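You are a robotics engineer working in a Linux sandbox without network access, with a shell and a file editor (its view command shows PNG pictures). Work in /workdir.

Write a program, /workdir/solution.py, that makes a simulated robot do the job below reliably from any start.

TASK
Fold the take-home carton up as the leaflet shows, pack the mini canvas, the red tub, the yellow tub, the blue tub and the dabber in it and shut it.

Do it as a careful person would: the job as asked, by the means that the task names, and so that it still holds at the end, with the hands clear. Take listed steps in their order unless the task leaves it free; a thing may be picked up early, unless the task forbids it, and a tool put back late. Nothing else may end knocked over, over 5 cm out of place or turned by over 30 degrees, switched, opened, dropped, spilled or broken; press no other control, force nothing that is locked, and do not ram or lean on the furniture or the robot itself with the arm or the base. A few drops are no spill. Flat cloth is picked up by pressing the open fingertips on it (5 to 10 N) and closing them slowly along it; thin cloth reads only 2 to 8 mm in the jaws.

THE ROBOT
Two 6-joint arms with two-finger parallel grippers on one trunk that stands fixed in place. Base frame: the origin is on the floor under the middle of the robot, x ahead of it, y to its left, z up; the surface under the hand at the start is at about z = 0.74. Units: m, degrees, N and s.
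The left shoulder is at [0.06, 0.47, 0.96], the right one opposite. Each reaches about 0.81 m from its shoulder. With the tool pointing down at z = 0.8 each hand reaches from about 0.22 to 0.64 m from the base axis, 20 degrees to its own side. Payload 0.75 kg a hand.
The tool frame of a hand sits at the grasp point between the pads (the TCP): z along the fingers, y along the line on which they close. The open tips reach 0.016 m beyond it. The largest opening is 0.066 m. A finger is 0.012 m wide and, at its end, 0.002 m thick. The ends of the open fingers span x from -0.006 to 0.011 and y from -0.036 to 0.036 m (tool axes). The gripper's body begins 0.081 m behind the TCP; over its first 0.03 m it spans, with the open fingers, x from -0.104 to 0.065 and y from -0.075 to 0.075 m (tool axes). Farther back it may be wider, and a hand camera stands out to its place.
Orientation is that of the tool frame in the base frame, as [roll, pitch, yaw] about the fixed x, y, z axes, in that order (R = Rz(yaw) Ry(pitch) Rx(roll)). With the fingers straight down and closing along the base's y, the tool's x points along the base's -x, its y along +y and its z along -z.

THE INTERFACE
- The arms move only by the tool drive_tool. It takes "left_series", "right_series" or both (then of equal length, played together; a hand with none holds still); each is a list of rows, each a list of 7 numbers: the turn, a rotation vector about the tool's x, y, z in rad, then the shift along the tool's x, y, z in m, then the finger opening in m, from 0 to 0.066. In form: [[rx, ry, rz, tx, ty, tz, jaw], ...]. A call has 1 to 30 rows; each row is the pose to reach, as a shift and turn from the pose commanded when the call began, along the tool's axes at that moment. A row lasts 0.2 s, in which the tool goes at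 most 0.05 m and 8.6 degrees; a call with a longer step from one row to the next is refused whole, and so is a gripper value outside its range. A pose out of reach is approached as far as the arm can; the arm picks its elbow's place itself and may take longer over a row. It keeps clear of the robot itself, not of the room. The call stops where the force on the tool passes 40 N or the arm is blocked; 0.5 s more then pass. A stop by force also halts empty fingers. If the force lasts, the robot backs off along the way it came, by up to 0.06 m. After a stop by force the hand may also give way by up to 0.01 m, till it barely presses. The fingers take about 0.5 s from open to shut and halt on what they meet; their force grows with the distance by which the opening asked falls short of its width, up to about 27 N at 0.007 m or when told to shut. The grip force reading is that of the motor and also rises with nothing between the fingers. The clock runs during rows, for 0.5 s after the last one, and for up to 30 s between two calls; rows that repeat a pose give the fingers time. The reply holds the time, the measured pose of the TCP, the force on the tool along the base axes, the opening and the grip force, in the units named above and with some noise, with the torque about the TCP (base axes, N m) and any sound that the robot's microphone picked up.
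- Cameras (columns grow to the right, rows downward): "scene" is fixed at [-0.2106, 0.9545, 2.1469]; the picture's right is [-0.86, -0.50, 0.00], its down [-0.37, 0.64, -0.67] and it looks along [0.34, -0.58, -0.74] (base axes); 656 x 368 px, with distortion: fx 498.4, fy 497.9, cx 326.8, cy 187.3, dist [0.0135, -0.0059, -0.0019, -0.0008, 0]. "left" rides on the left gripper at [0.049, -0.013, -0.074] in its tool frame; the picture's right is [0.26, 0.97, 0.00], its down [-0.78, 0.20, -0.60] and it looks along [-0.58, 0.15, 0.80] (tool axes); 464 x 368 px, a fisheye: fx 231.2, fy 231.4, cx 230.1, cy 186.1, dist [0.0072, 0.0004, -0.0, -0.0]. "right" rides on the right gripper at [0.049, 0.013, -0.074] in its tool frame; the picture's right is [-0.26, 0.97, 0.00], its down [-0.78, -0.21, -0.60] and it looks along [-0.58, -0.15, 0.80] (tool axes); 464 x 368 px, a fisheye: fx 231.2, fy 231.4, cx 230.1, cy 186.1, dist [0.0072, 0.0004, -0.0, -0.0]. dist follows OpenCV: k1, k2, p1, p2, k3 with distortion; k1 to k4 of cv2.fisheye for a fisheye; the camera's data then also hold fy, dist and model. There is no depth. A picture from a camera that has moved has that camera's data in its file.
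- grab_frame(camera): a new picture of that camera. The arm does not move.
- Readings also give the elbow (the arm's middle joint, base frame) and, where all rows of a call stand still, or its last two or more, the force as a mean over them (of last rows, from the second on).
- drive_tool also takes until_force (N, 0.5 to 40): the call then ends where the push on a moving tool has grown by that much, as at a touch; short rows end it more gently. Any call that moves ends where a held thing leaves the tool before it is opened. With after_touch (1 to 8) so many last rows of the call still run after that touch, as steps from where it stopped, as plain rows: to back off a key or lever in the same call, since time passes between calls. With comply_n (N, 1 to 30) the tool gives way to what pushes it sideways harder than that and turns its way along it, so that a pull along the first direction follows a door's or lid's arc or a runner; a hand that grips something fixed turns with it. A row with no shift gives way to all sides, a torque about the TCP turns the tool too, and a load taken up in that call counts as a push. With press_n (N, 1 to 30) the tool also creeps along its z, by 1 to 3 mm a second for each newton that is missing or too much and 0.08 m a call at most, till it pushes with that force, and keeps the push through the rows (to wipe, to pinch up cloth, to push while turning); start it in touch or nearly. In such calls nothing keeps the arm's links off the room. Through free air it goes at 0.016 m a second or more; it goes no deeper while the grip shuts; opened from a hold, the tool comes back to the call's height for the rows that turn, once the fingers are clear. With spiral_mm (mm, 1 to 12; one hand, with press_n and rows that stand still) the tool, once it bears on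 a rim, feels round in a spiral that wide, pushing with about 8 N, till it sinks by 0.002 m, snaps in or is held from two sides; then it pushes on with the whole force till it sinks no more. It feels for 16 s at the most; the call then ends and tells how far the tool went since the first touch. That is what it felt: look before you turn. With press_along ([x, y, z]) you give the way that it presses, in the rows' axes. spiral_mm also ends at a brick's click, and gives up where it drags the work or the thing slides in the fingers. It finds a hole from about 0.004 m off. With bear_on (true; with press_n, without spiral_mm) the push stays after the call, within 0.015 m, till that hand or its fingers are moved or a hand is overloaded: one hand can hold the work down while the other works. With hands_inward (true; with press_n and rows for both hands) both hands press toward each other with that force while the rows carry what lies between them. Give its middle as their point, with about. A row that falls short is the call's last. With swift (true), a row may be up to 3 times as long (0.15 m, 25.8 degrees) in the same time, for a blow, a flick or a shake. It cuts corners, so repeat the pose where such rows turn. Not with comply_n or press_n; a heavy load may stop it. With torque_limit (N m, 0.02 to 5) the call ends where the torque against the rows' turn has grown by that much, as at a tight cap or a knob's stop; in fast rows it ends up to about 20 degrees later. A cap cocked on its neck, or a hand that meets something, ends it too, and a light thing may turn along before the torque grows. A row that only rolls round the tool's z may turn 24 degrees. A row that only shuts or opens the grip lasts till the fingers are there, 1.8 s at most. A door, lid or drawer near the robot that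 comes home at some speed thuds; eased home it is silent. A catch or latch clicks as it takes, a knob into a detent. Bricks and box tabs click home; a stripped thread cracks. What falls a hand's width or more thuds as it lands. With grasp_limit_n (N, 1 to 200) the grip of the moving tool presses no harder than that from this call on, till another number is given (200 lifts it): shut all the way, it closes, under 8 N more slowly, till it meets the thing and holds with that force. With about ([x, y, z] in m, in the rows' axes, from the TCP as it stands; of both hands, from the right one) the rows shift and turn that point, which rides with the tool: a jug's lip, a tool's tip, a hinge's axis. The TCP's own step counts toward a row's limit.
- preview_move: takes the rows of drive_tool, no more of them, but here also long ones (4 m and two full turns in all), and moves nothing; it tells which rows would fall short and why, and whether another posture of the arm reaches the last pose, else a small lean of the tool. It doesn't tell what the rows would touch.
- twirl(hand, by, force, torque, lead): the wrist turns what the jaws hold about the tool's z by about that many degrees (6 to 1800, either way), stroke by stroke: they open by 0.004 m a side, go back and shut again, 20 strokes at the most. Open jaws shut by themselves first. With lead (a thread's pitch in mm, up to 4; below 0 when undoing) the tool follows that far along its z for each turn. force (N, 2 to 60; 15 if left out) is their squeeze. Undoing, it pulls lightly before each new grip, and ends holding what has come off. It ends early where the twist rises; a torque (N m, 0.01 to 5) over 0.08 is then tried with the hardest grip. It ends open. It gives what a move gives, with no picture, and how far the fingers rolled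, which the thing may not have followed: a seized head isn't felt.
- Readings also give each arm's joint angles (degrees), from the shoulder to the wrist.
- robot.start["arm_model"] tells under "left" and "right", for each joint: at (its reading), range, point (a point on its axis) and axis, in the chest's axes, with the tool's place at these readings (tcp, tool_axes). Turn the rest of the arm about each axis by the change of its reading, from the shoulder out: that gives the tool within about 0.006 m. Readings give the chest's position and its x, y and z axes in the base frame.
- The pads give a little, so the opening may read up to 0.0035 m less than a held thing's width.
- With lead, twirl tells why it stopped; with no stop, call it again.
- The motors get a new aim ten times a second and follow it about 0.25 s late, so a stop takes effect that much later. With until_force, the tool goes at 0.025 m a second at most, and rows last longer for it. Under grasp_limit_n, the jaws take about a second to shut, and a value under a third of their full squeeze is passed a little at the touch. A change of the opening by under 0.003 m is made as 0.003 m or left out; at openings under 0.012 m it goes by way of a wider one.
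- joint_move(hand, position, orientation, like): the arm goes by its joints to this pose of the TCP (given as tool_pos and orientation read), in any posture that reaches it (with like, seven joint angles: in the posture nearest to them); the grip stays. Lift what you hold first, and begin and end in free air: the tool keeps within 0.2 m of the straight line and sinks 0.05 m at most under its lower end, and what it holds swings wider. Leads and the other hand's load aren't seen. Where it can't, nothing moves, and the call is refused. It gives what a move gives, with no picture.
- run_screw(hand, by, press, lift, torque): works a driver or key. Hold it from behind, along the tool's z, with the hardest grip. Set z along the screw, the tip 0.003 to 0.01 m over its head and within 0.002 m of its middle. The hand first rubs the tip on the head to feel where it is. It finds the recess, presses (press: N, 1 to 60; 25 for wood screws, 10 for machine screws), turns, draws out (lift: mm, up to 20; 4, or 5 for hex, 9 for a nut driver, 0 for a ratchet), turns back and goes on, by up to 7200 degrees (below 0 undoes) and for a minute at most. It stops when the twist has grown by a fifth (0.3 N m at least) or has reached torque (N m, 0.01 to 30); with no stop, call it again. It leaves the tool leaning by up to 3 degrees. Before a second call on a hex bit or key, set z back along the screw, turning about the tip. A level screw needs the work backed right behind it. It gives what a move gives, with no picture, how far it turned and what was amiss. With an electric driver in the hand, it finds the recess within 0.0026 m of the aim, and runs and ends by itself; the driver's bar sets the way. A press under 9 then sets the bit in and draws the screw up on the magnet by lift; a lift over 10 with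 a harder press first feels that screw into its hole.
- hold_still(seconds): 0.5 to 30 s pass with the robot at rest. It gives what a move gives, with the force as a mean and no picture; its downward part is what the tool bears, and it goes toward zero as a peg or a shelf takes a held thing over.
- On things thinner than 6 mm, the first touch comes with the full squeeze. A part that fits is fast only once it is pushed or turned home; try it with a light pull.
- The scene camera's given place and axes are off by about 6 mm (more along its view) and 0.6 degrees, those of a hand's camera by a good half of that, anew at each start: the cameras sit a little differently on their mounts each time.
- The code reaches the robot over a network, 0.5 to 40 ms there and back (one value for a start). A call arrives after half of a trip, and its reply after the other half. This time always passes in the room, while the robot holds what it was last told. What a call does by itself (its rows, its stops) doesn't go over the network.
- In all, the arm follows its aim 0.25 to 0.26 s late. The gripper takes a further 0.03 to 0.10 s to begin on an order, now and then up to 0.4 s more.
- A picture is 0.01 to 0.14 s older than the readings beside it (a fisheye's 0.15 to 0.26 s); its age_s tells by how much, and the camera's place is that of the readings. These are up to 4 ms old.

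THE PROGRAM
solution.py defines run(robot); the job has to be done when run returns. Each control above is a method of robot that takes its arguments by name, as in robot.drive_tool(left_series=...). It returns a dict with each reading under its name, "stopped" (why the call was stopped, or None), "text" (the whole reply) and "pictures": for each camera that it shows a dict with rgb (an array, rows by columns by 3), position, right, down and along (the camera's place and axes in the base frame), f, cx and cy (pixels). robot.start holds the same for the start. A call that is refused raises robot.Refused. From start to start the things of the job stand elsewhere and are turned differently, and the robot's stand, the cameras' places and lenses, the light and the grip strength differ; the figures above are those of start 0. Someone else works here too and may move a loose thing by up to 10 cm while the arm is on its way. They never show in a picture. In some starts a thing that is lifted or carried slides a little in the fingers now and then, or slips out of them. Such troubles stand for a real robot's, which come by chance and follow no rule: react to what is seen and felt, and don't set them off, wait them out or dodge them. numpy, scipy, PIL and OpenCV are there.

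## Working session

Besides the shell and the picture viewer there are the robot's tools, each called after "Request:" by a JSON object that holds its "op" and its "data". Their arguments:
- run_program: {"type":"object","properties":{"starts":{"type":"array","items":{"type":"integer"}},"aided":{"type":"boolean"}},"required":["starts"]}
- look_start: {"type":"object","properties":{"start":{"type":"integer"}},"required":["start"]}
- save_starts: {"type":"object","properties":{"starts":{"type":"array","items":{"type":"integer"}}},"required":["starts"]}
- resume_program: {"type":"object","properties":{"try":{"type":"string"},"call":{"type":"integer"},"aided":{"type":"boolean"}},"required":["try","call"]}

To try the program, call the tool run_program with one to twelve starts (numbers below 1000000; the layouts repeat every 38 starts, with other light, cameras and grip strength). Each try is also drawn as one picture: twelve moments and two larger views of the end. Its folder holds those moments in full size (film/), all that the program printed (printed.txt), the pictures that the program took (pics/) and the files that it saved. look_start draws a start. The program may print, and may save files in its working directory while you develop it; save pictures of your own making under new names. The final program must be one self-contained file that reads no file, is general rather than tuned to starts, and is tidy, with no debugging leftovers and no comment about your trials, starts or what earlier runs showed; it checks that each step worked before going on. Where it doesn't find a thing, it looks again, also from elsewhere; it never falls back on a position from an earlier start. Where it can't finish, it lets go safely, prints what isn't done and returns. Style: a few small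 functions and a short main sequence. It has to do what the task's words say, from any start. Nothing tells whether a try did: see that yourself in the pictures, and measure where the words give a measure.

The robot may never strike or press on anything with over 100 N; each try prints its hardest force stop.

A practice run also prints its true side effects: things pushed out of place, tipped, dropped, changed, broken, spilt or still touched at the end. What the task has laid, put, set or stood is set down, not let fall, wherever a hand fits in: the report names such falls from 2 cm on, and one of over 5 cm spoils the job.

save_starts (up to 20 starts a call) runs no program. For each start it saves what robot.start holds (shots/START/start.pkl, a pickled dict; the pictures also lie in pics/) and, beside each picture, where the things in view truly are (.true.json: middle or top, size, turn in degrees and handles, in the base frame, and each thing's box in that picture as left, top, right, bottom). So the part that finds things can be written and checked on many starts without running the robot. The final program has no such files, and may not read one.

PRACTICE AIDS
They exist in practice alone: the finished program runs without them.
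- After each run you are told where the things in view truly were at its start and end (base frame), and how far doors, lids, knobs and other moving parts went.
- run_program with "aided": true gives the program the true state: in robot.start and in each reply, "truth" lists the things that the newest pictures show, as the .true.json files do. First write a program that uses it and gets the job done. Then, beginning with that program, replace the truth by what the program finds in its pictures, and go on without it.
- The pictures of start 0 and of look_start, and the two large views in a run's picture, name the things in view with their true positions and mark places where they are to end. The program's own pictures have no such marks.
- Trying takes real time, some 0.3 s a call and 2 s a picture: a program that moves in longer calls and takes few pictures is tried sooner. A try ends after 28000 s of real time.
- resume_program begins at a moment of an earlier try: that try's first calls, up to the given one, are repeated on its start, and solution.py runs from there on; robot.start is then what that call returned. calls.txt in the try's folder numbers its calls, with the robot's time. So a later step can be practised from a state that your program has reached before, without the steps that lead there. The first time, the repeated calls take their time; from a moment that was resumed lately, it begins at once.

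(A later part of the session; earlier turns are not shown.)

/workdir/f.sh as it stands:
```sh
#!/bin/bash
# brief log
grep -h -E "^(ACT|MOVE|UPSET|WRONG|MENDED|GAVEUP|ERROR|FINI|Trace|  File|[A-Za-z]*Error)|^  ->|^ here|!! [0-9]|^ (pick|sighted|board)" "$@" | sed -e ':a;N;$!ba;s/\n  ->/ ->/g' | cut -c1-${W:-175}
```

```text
truly, at the start (base frame, m): take-home carton middle [0.465, -0.055, 0.741], turned 29.0 degrees; mini canvas middle [0.42, -0.318, 0.754], turned 60.0 degrees; take-home carton inside top [0.464, -0.053, 0.743], turned 29.0 degrees; red tub middle [0.566, 0.543, 0.756], turned 127.0 degrees; yellow tub middle [0.508, 0.499, 0.756], turned 167.0 degrees; blue tub middle [0.451, 0.455, 0.756], turned -153.0 degrees; dabber middle [0.518, -0.379, 0.754], turned 150.0 degrees; take-home carton left side middle [0.364, -0.111, 0.741], turned to 0.0 degrees (shut 90.0, open 0.0); take-home carton left back ear middle [0.305, -0.007, 0.741], turned to 0.0 degrees (shut 90.0, open 0.0); take-home carton back wall middle [0.406, 0.05, 0.741], turned to -0.0 degrees (shut 90.0, open 0.0); take-home carton lid middle [0.349, 0.151, 0.741], turned to -0.0 degrees (shut 90.0, open 0.0); take-home carton left front ear middle [0.424, -0.218, 0.741], turned to -0.0 degrees (shut 90.0, open 0.0); take-home carton left lid wing middle [0.255, 0.102, 0.741], turned to 0.0 degrees (shut 90.0, open 0.0); take-home carton lid flap middle [0.295, 0.248, 0.741], turned to 0.0 degrees (shut 90.0, open 0.0); take-home carton front wall middle [0.524, -0.16, 0.741], turned to -0.0 degrees (shut 90.0, open 0.0); take-home carton right lid wing middle [0.44, 0.206, 0.741], turned to 0.0 degrees (shut 90.0, open 0.0)
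truly, at the end (base frame, m): take-home carton middle [0.402, -0.087, 0.741], turned 2.0 degrees; take-home carton inside top [0.401, -0.085, 0.743], turned 2.0 degrees; take-home carton wall top middle [0.405, -0.181, 0.79], turned to 89.9 degrees (shut 90.0, open 0.0); canvas board middle [0.476, -0.34, 0.749], turned 66.0 degrees; take-home carton front wall middle [0.406, -0.184, 0.766], turned to 89.4 degrees (shut 90.0, open 0.0); take-home carton inner wall middle [0.405, -0.177, 0.766], turned to 89.2 degrees (shut 90.0, open 0.0); take-home carton lid flap middle [0.405, -0.172, 0.769], turned to 86.8 degrees (shut 90.0, open 0.0); take-home carton left side middle [0.31, -0.091, 0.766], turned to 89.2 degrees (shut 90.0, open 0.0); take-home carton left lid wing middle [0.317, -0.087, 0.77], turned to 99.1 degrees (shut 90.0, open 0.0); take-home carton lid middle [0.401, -0.08, 0.789], turned to 92.8 degrees (shut 90.0, open 0.0); tub board middle [0.507, 0.488, 0.749], turned 127.0 degrees; take-home carton right side middle [0.493, -0.083, 0.766], turned to 89.3 degrees (shut 90.0, open 0.0); take-home carton left back ear middle [0.333, 0.004, 0.766], turned to 89.4 degrees (shut 90.0, open 0.0); take-home carton back wall middle [0.397, 0.01, 0.766], turned to 87.4 degrees (shut 90.0, open 0.0)
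truly, parts that move: take-home carton left side turns from 90 (shut) to 0 (open) degrees: 0 at the start, 0 to 138.9 on the way, 89.2 at the end; take-home carton left back ear turns from 90 (shut) to 0 (open) degrees: 0 at the start, -9.2 to 172 on the way, 89.4 at the end; take-home carton back wall turns from 90 (shut) to 0 (open) degrees: -0 at the start, -1.3 to 91.1 on the way, 87.4 at the end; take-home carton lid turns from 90 (shut) to 0 (open) degrees: -0 at the start, -2.3 to 92.8 on the way, 92.8 at the end; take-home carton left front ear turns from 90 (shut) to 0 (open) degrees: -0 at the start, -9.2 to 139.8 on the way, 89.6 at the end; take-home carton left lid wing turns from 90 (shut) to 0 (open) degrees: 0 at the start, 0 to 172 on the way, 99.1 at the end; take-home carton lid flap turns from 90 (shut) to 0 (open) degrees: 0 at the start, 0 to 122.9 on the way, 86.8 at the end; take-home carton front wall turns from 90 (shut) to 0 (open) degrees: -0 at the start, -0 to 93.6 on the way, 89.4 at the end

start 8: the program ran to its end; ended at 986 s after 764 calls; force stops 3, the hardest at 40 N; side effects: none; picture: runs/043_start8/film.png
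truly, at the start (base frame, m): take-home carton middle [0.376, -0.053, 0.741], turned -5.0 degrees; mini canvas middle [0.491, -0.358, 0.754], turned 94.0 degrees; take-home carton inside top [0.376, -0.051, 0.743], turned -5.0 degrees; red tub middle [0.341, 0.435, 0.756], turned -110.0 degrees; yellow tub middle [0.408, 0.411, 0.756], turned -70.0 degrees; blue tub middle [0.476, 0.386, 0.756], turned -30.0 degrees; dabber middle [0.606, -0.355, 0.754], turned -176.0 degrees; take-home carton front wall middle [0.366, -0.173, 0.741], turned to -0.0 degrees (shut 90.0, open 0.0); take-home carton wall top middle [0.364, -0.201, 0.741], turned to -0.0 degrees (shut 90.0, open 0.0); take-home carton left front ear middle [0.251, -0.165, 0.741], turned to -0.0 degrees (shut 90.0, open 0.0); take-home carton inner wall middle [0.362, -0.227, 0.741], turned to 0.0 degrees (shut 90.0, open 0.0); take-home carton left side middle [0.261, -0.043, 0.741], turned to -0.0 degrees (shut 90.0, open 0.0); take-home carton right front ear middle [0.481, -0.185, 0.741], turned to -0.0 degrees (shut 90.0, open 0.0); take-home carton right side middle [0.492, -0.063, 0.741], turned to 0.0 degrees (shut 90.0, open 0.0); take-home carton left lid wing middle [0.291, 0.194, 0.741], turned to 0.0 degrees (shut 90.0, open 0.0); take-home carton lid middle [0.396, 0.182, 0.741], turned to 0.0 degrees (shut 90.0, open 0.0)
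truly, at the end (base frame, m): take-home carton inside top [0.418, -0.076, 0.743], turned 1.0 degrees; tub board middle [0.43, 0.42, 0.749], turned -109.0 degrees; take-home carton wall top middle [0.419, -0.171, 0.79], turned to 85.1 degrees (shut 90.0, open 0.0); take-home carton front wall middle [0.419, -0.175, 0.766], turned to 89.4 degrees (shut 90.0, open 0.0); take-home carton inner wall middle [0.419, -0.168, 0.766], turned to 94.2 degrees (shut 90.0, open 0.0); canvas board middle [0.555, -0.347, 0.749], turned 98.0 degrees; take-home carton left side middle [0.327, -0.079, 0.766], turned to 90.1 degrees (shut 90.0, open 0.0); take-home carton left lid wing middle [0.334, -0.074, 0.768], turned to 99.9 degrees (shut 90.0, open 0.0); take-home carton lid middle [0.418, -0.071, 0.786], turned to 94.5 degrees (shut 90.0, open 0.0); take-home carton right side middle [0.51, -0.077, 0.766], turned to 89.6 degrees (shut 90.0, open 0.0); take-home carton left back ear middle [0.353, 0.015, 0.765], turned to 89.4 degrees (shut 90.0, open 0.0); take-home carton back wall middle [0.417, 0.02, 0.766], turned to 87.6 degrees (shut 90.0, open 0.0)
truly, parts that move: take-home carton front wall turns from 90 (shut) to 0 (open) degrees: -0 at the start, -0 to 95.3 on the way, 89.4 at the end; take-home carton wall top turns from 90 (shut) to 0 (open) degrees: -0 at the start, -0 to 111.1 on the way, 85.1 at the end; take-home carton left front ear turns from 90 (shut) to 0 (open) degrees: -0 at the start, -38.9 to 138.5 on the way, 89.6 at the end; take-home carton inner wall turns from 90 (shut) to 0 (open) degrees: 0 at the start, -1.5 to 108.6 on the way, 94.2 at the end; take-home carton left side turns from 90 (shut) to 0 (open) degrees: -0 at the start, -0 to 149.4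 on the way, 90.1 at the end; take-home carton right front ear turns from 90 (shut) to 0 (open) degrees: -0 at the start, -5.2 to 137.9 on the way, 89.6 at the end; take-home carton right side turns from 90 (shut) to 0 (open) degrees: 0 at the start, 0 to 137.1 on the way, 89.6 at the end; take-home carton left lid wing turns from 90 (shut) to 0 (open) degrees: 0 at the start, 0 to 172 on the way, 99.9 at the end

start 11: the program ran to its end; ended at 976 s after 782 calls; force stops 3, the hardest at 48 N; side effects: none; picture: runs/043_start11/film.png
truly, at the start (base frame, m): take-home carton middle [0.391, -0.121, 0.741], turned 0.0 degrees; mini canvas middle [0.353, -0.409, 0.754], turned 57.0 degrees; take-home carton inside top [0.391, -0.119, 0.743], turned 0.0 degrees; red tub middle [0.39, 0.338, 0.756], turned -98.0 degrees; yellow tub middle [0.461, 0.328, 0.756], turned -58.0 degrees; blue tub middle [0.533, 0.318, 0.756], turned -18.0 degrees; dabber middle [0.446, -0.477, 0.754], turned 147.0 degrees; take-home carton left lid wing middle [0.284, 0.118, 0.741], turned to 0.0 degrees (shut 90.0, open 0.0); take-home carton lid middle [0.39, 0.115, 0.741], turned to 0.0 degrees (shut 90.0, open 0.0); take-home carton lid flap middle [0.389, 0.226, 0.741], turned to 0.0 degrees (shut 90.0, open 0.0); take-home carton left back ear middle [0.275, -0.001, 0.741], turned to 0.0 degrees (shut 90.0, open 0.0); take-home carton back wall middle [0.39, 0.0, 0.741], turned to -0.0 degrees (shut 90.0, open 0.0); take-home carton right lid wing middle [0.495, 0.119, 0.741], turned to 0.0 degrees (shut 90.0, open 0.0); take-home carton left side middle [0.276, -0.122, 0.741], turned to 0.0 degrees (shut 90.0, open 0.0); take-home carton left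 front ear middle [0.277, -0.244, 0.741], turned to -0.0 degrees (shut 90.0, open 0.0); take-home carton front wall middle [0.392, -0.242, 0.741], turned to -0.0 degrees (shut 90.0, open 0.0)
truly, at the end (base frame, m): take-home carton inside top [0.419, -0.077, 0.743], turned -1.0 degrees; canvas board middle [0.398, -0.444, 0.749], turned 58.0 degrees; take-home carton wall top middle [0.418, -0.172, 0.789], turned to 91.3 degrees (shut 90.0, open 0.0); tub board middle [0.486, 0.332, 0.749], turned -97.0 degrees; take-home carton front wall middle [0.418, -0.175, 0.766], turned to 89.4 degrees (shut 90.0, open 0.0); take-home carton inner wall middle [0.418, -0.168, 0.766], turned to 87.8 degrees (shut 90.0, open 0.0); take-home carton left side middle [0.328, -0.077, 0.766], turned to 91.2 degrees (shut 90.0, open 0.0); take-home carton left lid wing middle [0.335, -0.073, 0.768], turned to 99.7 degrees (shut 90.0, open 0.0); take-home carton lid middle [0.419, -0.071, 0.786], turned to 94.5 degrees (shut 90.0, open 0.0); take-home carton right side middle [0.511, -0.079, 0.766], turned to 90.0 degrees (shut 90.0, open 0.0); take-home carton back wall middle [0.42, 0.019, 0.766], turned to 87.5 degrees (shut 90.0, open 0.0)
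truly, parts that move: take-home carton left lid wing turns from 90 (shut) to 0 (open) degrees: 0 at the start, 0 to 172 on the way, 99.7 at the end; take-home carton lid turns from 90 (shut) to 0 (open) degrees: 0 at the start, -2.3 to 94.5 on the way, 94.5 at the end; take-home carton lid flap turns from 90 (shut) to 0 (open) degrees: 0 at the start, 0 to 121.4 on the way, 85.2 at the end; take-home carton left back ear turns from 90 (shut) to 0 (open) degrees: 0 at the start, -18.1 to 172 on the way, 89.5 at the end; take-home carton back wall turns from 90 (shut) to 0 (open) degrees: -0 at the start, -0.1 to 90.8 on the way, 87.5 at the end; take-home carton right lid wing turns from 90 (shut) to 0 (open) degrees: 0 at the start, 0 to 172 on the way, 99.1 at the end; take-home carton left side turns from 90 (shut) to 0 (open) degrees: 0 at the start, 0 to 142.8 on the way, 91.2 at the end; take-home carton left front ear turns from 90 (shut) to 0 (open) degrees: -0 at the start, -18.1 to 138.6 on the way, 89.6 at the end

start 13: the program ran to its end; ended at 1069 s after 863 calls; force stops 0; side effects: none; picture: runs/043_start13/film.png
truly, at the start (base frame, m): take-home carton middle [0.433, -0.133, 0.741], turned 15.0 degrees; mini canvas middle [0.462, -0.443, 0.754], turned -117.0 degrees; take-home carton inside top [0.433, -0.131, 0.743], turned 15.0 degrees; red tub middle [0.326, 0.466, 0.756], turned -173.0 degrees; yellow tub middle [0.335, 0.395, 0.756], turned -133.0 degrees; blue tub middle [0.344, 0.323, 0.756], turned -93.0 degrees; dabber middle [0.362, -0.386, 0.754], turned -27.0 degrees; take-home carton lid middle [0.372, 0.096, 0.741], turned to 0.0 degrees (shut 90.0, open 0.0); take-home carton left lid wing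 middle [0.269, 0.072, 0.741], turned to 0.0 degrees (shut 90.0, open 0.0); take-home carton left side middle [0.321, -0.162, 0.741], turned to 0.0 degrees (shut 90.0, open 0.0); take-home carton lid flap middle [0.344, 0.203, 0.741], turned to 0.0 degrees (shut 90.0, open 0.0); take-home carton left back ear middle [0.29, -0.046, 0.741], turned to 0.0 degrees (shut 90.0, open 0.0); take-home carton right lid wing middle [0.474, 0.126, 0.741], turned to 0.0 degrees (shut 90.0, open 0.0); take-home carton back wall middle [0.402, -0.016, 0.741], turned to -0.0 degrees (shut 90.0, open 0.0); take-home carton left front ear middle [0.353, -0.281, 0.741], turned to -0.0 degrees (shut 90.0, open 0.0); take-home carton front wall middle [0.464, -0.249, 0.741], turned to -0.0 degrees (shut 90.0, open 0.0)
truly, at the end (base frame, m): take-home carton middle [0.396, -0.101, 0.741], turned 3.0 degrees; tub board middle [0.344, 0.39, 0.749], turned -173.0 degrees; take-home carton wall top middle [0.401, -0.194, 0.789], turned to 93.8 degrees (shut 90.0, open 0.0); take-home carton front wall middle [0.401, -0.197, 0.766], turned to 89.4 degrees (shut 90.0, open 0.0); canvas board middle [0.411, -0.417, 0.749], turned -117.0 degrees; take-home carton lid flap middle [0.401, -0.186, 0.774], turned to 87.9 degrees (shut 90.0, open 0.0); take-home carton left lid wing middle [0.312, -0.102, 0.773], turned to 98.8 degrees (shut 90.0, open 0.0); take-home carton left side middle [0.304, -0.106, 0.766], turned to 89.7 degrees (shut 90.0, open 0.0); take-home carton lid middle [0.396, -0.094, 0.791], turned to 91.5 degrees (shut 90.0, open 0.0); take-home carton right side middle [0.487, -0.096, 0.766], turned to 91.4 degrees (shut 90.0, open 0.0); take-home carton left back ear middle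 [0.326, -0.011, 0.766], turned to 89.4 degrees (shut 90.0, open 0.0); take-home carton back wall middle [0.391, -0.003, 0.766], turned to 87.3 degrees (shut 90.0, open 0.0)
truly, parts that move: take-home carton lid turns from 90 (shut) to 0 (open) degrees: 0 at the start, -2.1 to 91.5 on the way, 91.5 at the end; take-home carton left lid wing turns from 90 (shut) to 0 (open) degrees: 0 at the start, 0 to 172 on the way, 98.8 at the end; take-home carton left side turns from 90 (shut) to 0 (open) degrees: 0 at the start, 0 to 142.2 on the way, 89.7 at the end; take-home carton lid flap turns from 90 (shut) to 0 (open) degrees: 0 at the start, 0 to 121.5 on the way, 87.9 at the end; take-home carton left back ear turns from 90 (shut) to 0 (open) degrees: 0 at the start, -16.6 to 172 on the way, 89.4 at the end; take-home carton right lid wing turns from 90 (shut) to 0 (open) degrees: 0 at the start, 0 to 172 on the way, 99.6 at the end; take-home carton back wall turns from 90 (shut) to 0 (open) degrees: -0 at the start, -1 to 90.8 on the way, 87.3 at the end; take-home carton left front ear turns from 90 (shut) to 0 (open) degrees: -0 at the start, -16.6 to 137 on the way, 89.6 at the end

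start 14: the program ran to its end; ended at 1172 s after 909 calls; force stops 7, the hardest at 48 N; side effects: none; picture: runs/043_start14/film.png
truly, at the start (base frame, m): take-home carton middle [0.345, -0.093, 0.741], turned 7.0 degrees; mini canvas middle [0.345, -0.439, 0.754], turned 101.0 degrees; take-home carton inside top [0.344, -0.092, 0.743], turned 7.0 degrees; red tub middle [0.287, 0.366, 0.756], turned -84.0 degrees; yellow tub middle [0.359, 0.374, 0.756], turned -44.0 degrees; blue tub middle [0.43, 0.381, 0.756], turned -4.0 degrees; dabber middle [0.459, -0.423, 0.754], turned -169.0 degrees; take-home carton front wall middle [0.36, -0.213, 0.741], turned to -0.0 degrees (shut 90.0, open 0.0); take-home carton left side middle [0.23, -0.108, 0.741], turned to 0.0 degrees (shut 90.0, open 0.0); take-home carton wall top middle [0.363, -0.24, 0.741], turned to -0.0 degrees (shut 90.0, open 0.0); take-home carton left front ear middle [0.245, -0.229, 0.741], turned to -0.0 degrees (shut 90.0, open 0.0); take-home carton inner wall middle [0.367, -0.267, 0.741], turned to 0.0 degrees (shut 90.0, open 0.0); take-home carton right side middle [0.459, -0.079, 0.741], turned to 0.0 degrees (shut 90.0, open 0.0); take-home carton lid middle [0.315, 0.141, 0.741], turned to 0.0 degrees (shut 90.0, open 0.0); take-home carton right lid wing middle [0.419, 0.158, 0.741], turned to 0.0 degrees (shut 90.0, open 0.0); take-home carton lid flap middle [0.301, 0.251, 0.741], turned to 0.0 degrees (shut 90.0, open 0.0)
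truly, at the end (base frame, m): take-home carton middle [0.382, -0.139, 0.742], turned -3.0 degrees; mini canvas middle [0.345, -0.439, 0.754], turned 101.0 degrees; take-home carton inside top [0.382, -0.137, 0.743], turned -3.0 degrees; red tub middle [0.287, 0.366, 0.756], turned -84.0 degrees; yellow tub middle [0.359, 0.374, 0.756], turned -44.0 degrees; blue tub middle [0.43, 0.381, 0.756], turned -4.0 degrees; dabber middle [0.459, -0.423, 0.754], turned -169.0 degrees; take-home carton lid flap middle [0.403, 0.2, 0.757], turned to 50.6 degrees (shut 90.0, open 0.0); take-home carton lid middle [0.396, 0.097, 0.741], turned to 0.0 degrees (shut 90.0, open 0.0); take-home carton back wall middle [0.389, -0.019, 0.742], turned to -0.0 degrees (shut 90.0, open 0.0); take-home carton right lid wing middle [0.48, 0.095, 0.76], turned to 100.2 degrees (shut 90.0, open 0.0); take-home carton left lid wing middle [0.313, 0.105, 0.76], turned to 100.2 degrees (shut 90.0, open 0.0); take-home carton left back ear middle [0.321, -0.045, 0.767], turned to 96.0 degrees (shut 90.0, open 0.0); take-home carton right back ear middle [0.471, -0.051, 0.777], turned to 89.8 degrees (shut 90.0, open 0.0); tub board middle [0.366, 0.383, 0.749], turned -84.0 degrees; take-home carton left side middle [0.289, -0.134, 0.766], turned to 86.9 degrees (shut 90.0, open 0.0)
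truly, parts that move: take-home carton front wall turns from 90 (shut) to 0 (open) degrees: -0 at the start, -0 to 103 on the way, 56.6 at the end; take-home carton left side turns from 90 (shut) to 0 (open) degrees: 0 at the start, 0 to 147.2 on the way, 86.9 at the end; take-home carton wall top turns from 90 (shut) to 0 (open) degrees: -0 at the start, -0.3 to 113.1 on the way, 63.9 at the end; take-home carton left front ear turns from 90 (shut) to 0 (open) degrees: -0 at the start, -29.4 to 147.8 on the way, 85.7 at the end; take-home carton inner wall turns from 90 (shut) to 0 (open) degrees: 0 at the start, -0.2 to 14.6 on the way, 1.3 at the end; take-home carton right side turns from 90 (shut) to 0 (open) degrees: 0 at the start, 0 to 143 on the way, 54.8 at the end; take-home carton lid turns from 90 (shut) to 0 (open) degrees: 0 at the start, -0.2 to 1.1 on the way, 0 at the end; take-home carton right lid wing turns from 90 (shut) to 0 (open) degrees: 0 at the start, -0.1 to 172 on the way, 100.2 at the end

start 16: the program ran to its end; ended at 1099 s after 872 calls; force stops 0; side effects: none; picture: runs/043_start16/film.png
truly, at the start (base frame, m): take-home carton middle [0.495, -0.158, 0.741], turned 17.0 degrees; mini canvas middle [0.442, -0.446, 0.754], turned 69.0 degrees; take-home carton inside top [0.494, -0.156, 0.743], turned 17.0 degrees; red tub middle [0.41, 0.275, 0.756], turned -89.0 degrees; yellow tub middle [0.482, 0.277, 0.756], turned -49.0 degrees; blue tub middle [0.554, 0.279, 0.756], turned -9.0 degrees; dabber middle [0.548, -0.492, 0.754], turned 159.0 degrees; take-home carton left side middle [0.384, -0.191, 0.741], turned to 0.0 degrees (shut 90.0, open 0.0); take-home carton left front ear middle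 [0.42, -0.309, 0.741], turned to -0.0 degrees (shut 90.0, open 0.0); take-home carton left back ear middle [0.349, -0.076, 0.741], turned to 0.0 degrees (shut 90.0, open 0.0); take-home carton front wall middle [0.53, -0.273, 0.741], turned to -0.0 degrees (shut 90.0, open 0.0); take-home carton back wall middle [0.46, -0.042, 0.741], turned to -0.0 degrees (shut 90.0, open 0.0); take-home carton wall top middle [0.538, -0.299, 0.741], turned to -0.0 degrees (shut 90.0, open 0.0); take-home carton left lid wing middle [0.324, 0.041, 0.741], turned to 0.0 degrees (shut 90.0, open 0.0); take-home carton lid flap middle [0.394, 0.174, 0.741], turned to 0.0 degrees (shut 90.0, open 0.0); take-home carton inner wall middle [0.546, -0.325, 0.741], turned to 0.0 degrees (shut 90.0, open 0.0)
truly, at the end (base frame, m): take-home carton middle [0.395, -0.084, 0.741], turned 1.0 degrees; take-home carton inside top [0.395, -0.082, 0.743], turned 1.0 degrees; take-home carton wall top middle [0.397, -0.178, 0.79], turned to 84.6 degrees (shut 90.0, open 0.0); take-home carton left front ear middle [0.335, -0.179, 0.766], turned to 89.6 degrees (shut 90.0, open 0.0); take-home carton front wall middle [0.397, -0.181, 0.766], turned to 89.4 degrees (shut 90.0, open 0.0); take-home carton inner wall middle [0.397, -0.174, 0.767], turned to 94.5 degrees (shut 90.0, open 0.0); tub board middle [0.503, 0.29, 0.749], turned -89.0 degrees; canvas board middle [0.498, -0.467, 0.749], turned 69.0 degrees; take-home carton left side middle [0.303, -0.086, 0.766], turned to 89.6 degrees (shut 90.0, open 0.0); take-home carton left lid wing middle [0.311, -0.081, 0.768], turned to 99.6 degrees (shut 90.0, open 0.0); take-home carton lid middle [0.395, -0.077, 0.786], turned to 94.5 degrees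 (shut 90.0, open 0.0); take-home carton right side middle [0.487, -0.082, 0.766], turned to 89.6 degrees (shut 90.0, open 0.0); take-home carton left back ear middle [0.328, 0.008, 0.766], turned to 89.6 degrees (shut 90.0, open 0.0); take-home carton back wall middle [0.393, 0.014, 0.766], turned to 87.6 degrees (shut 90.0, open 0.0)
truly, parts that move: take-home carton left side turns from 90 (shut) to 0 (open) degrees: 0 at the start, -0.8 to 146.1 on the way, 89.6 at the end; take-home carton left front ear turns from 90 (shut) to 0 (open) degrees: -0 at the start, -27.4 to 136.8 on the way, 89.6 at the end; take-home carton left back ear turns from 90 (shut) to 0 (open) degrees: 0 at the start, -27.4 to 172 on the way, 89.6 at the end; take-home carton front wall turns from 90 (shut) to 0 (open) degrees: -0 at the start, -0 to 91 on the way, 89.4 at the end; take-home carton back wall turns from 90 (shut) to 0 (open) degrees: -0 at the start, -0.6 to 90.9 on the way, 87.6 at the end; take-home carton wall top turns from 90 (shut) to 0 (open) degrees: -0 at the start, -0 to 99.9 on the way, 84.6 at the end; take-home carton left lid wing turns from 90 (shut) to 0 (open) degrees: 0 at the start, -0.2 to 172 on the way, 99.6 at the end; take-home carton lid flap turns from 90 (shut) to 0 (open) degrees: 0 at the start, 0 to 126.9 on the way, 85.2 at the end
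```

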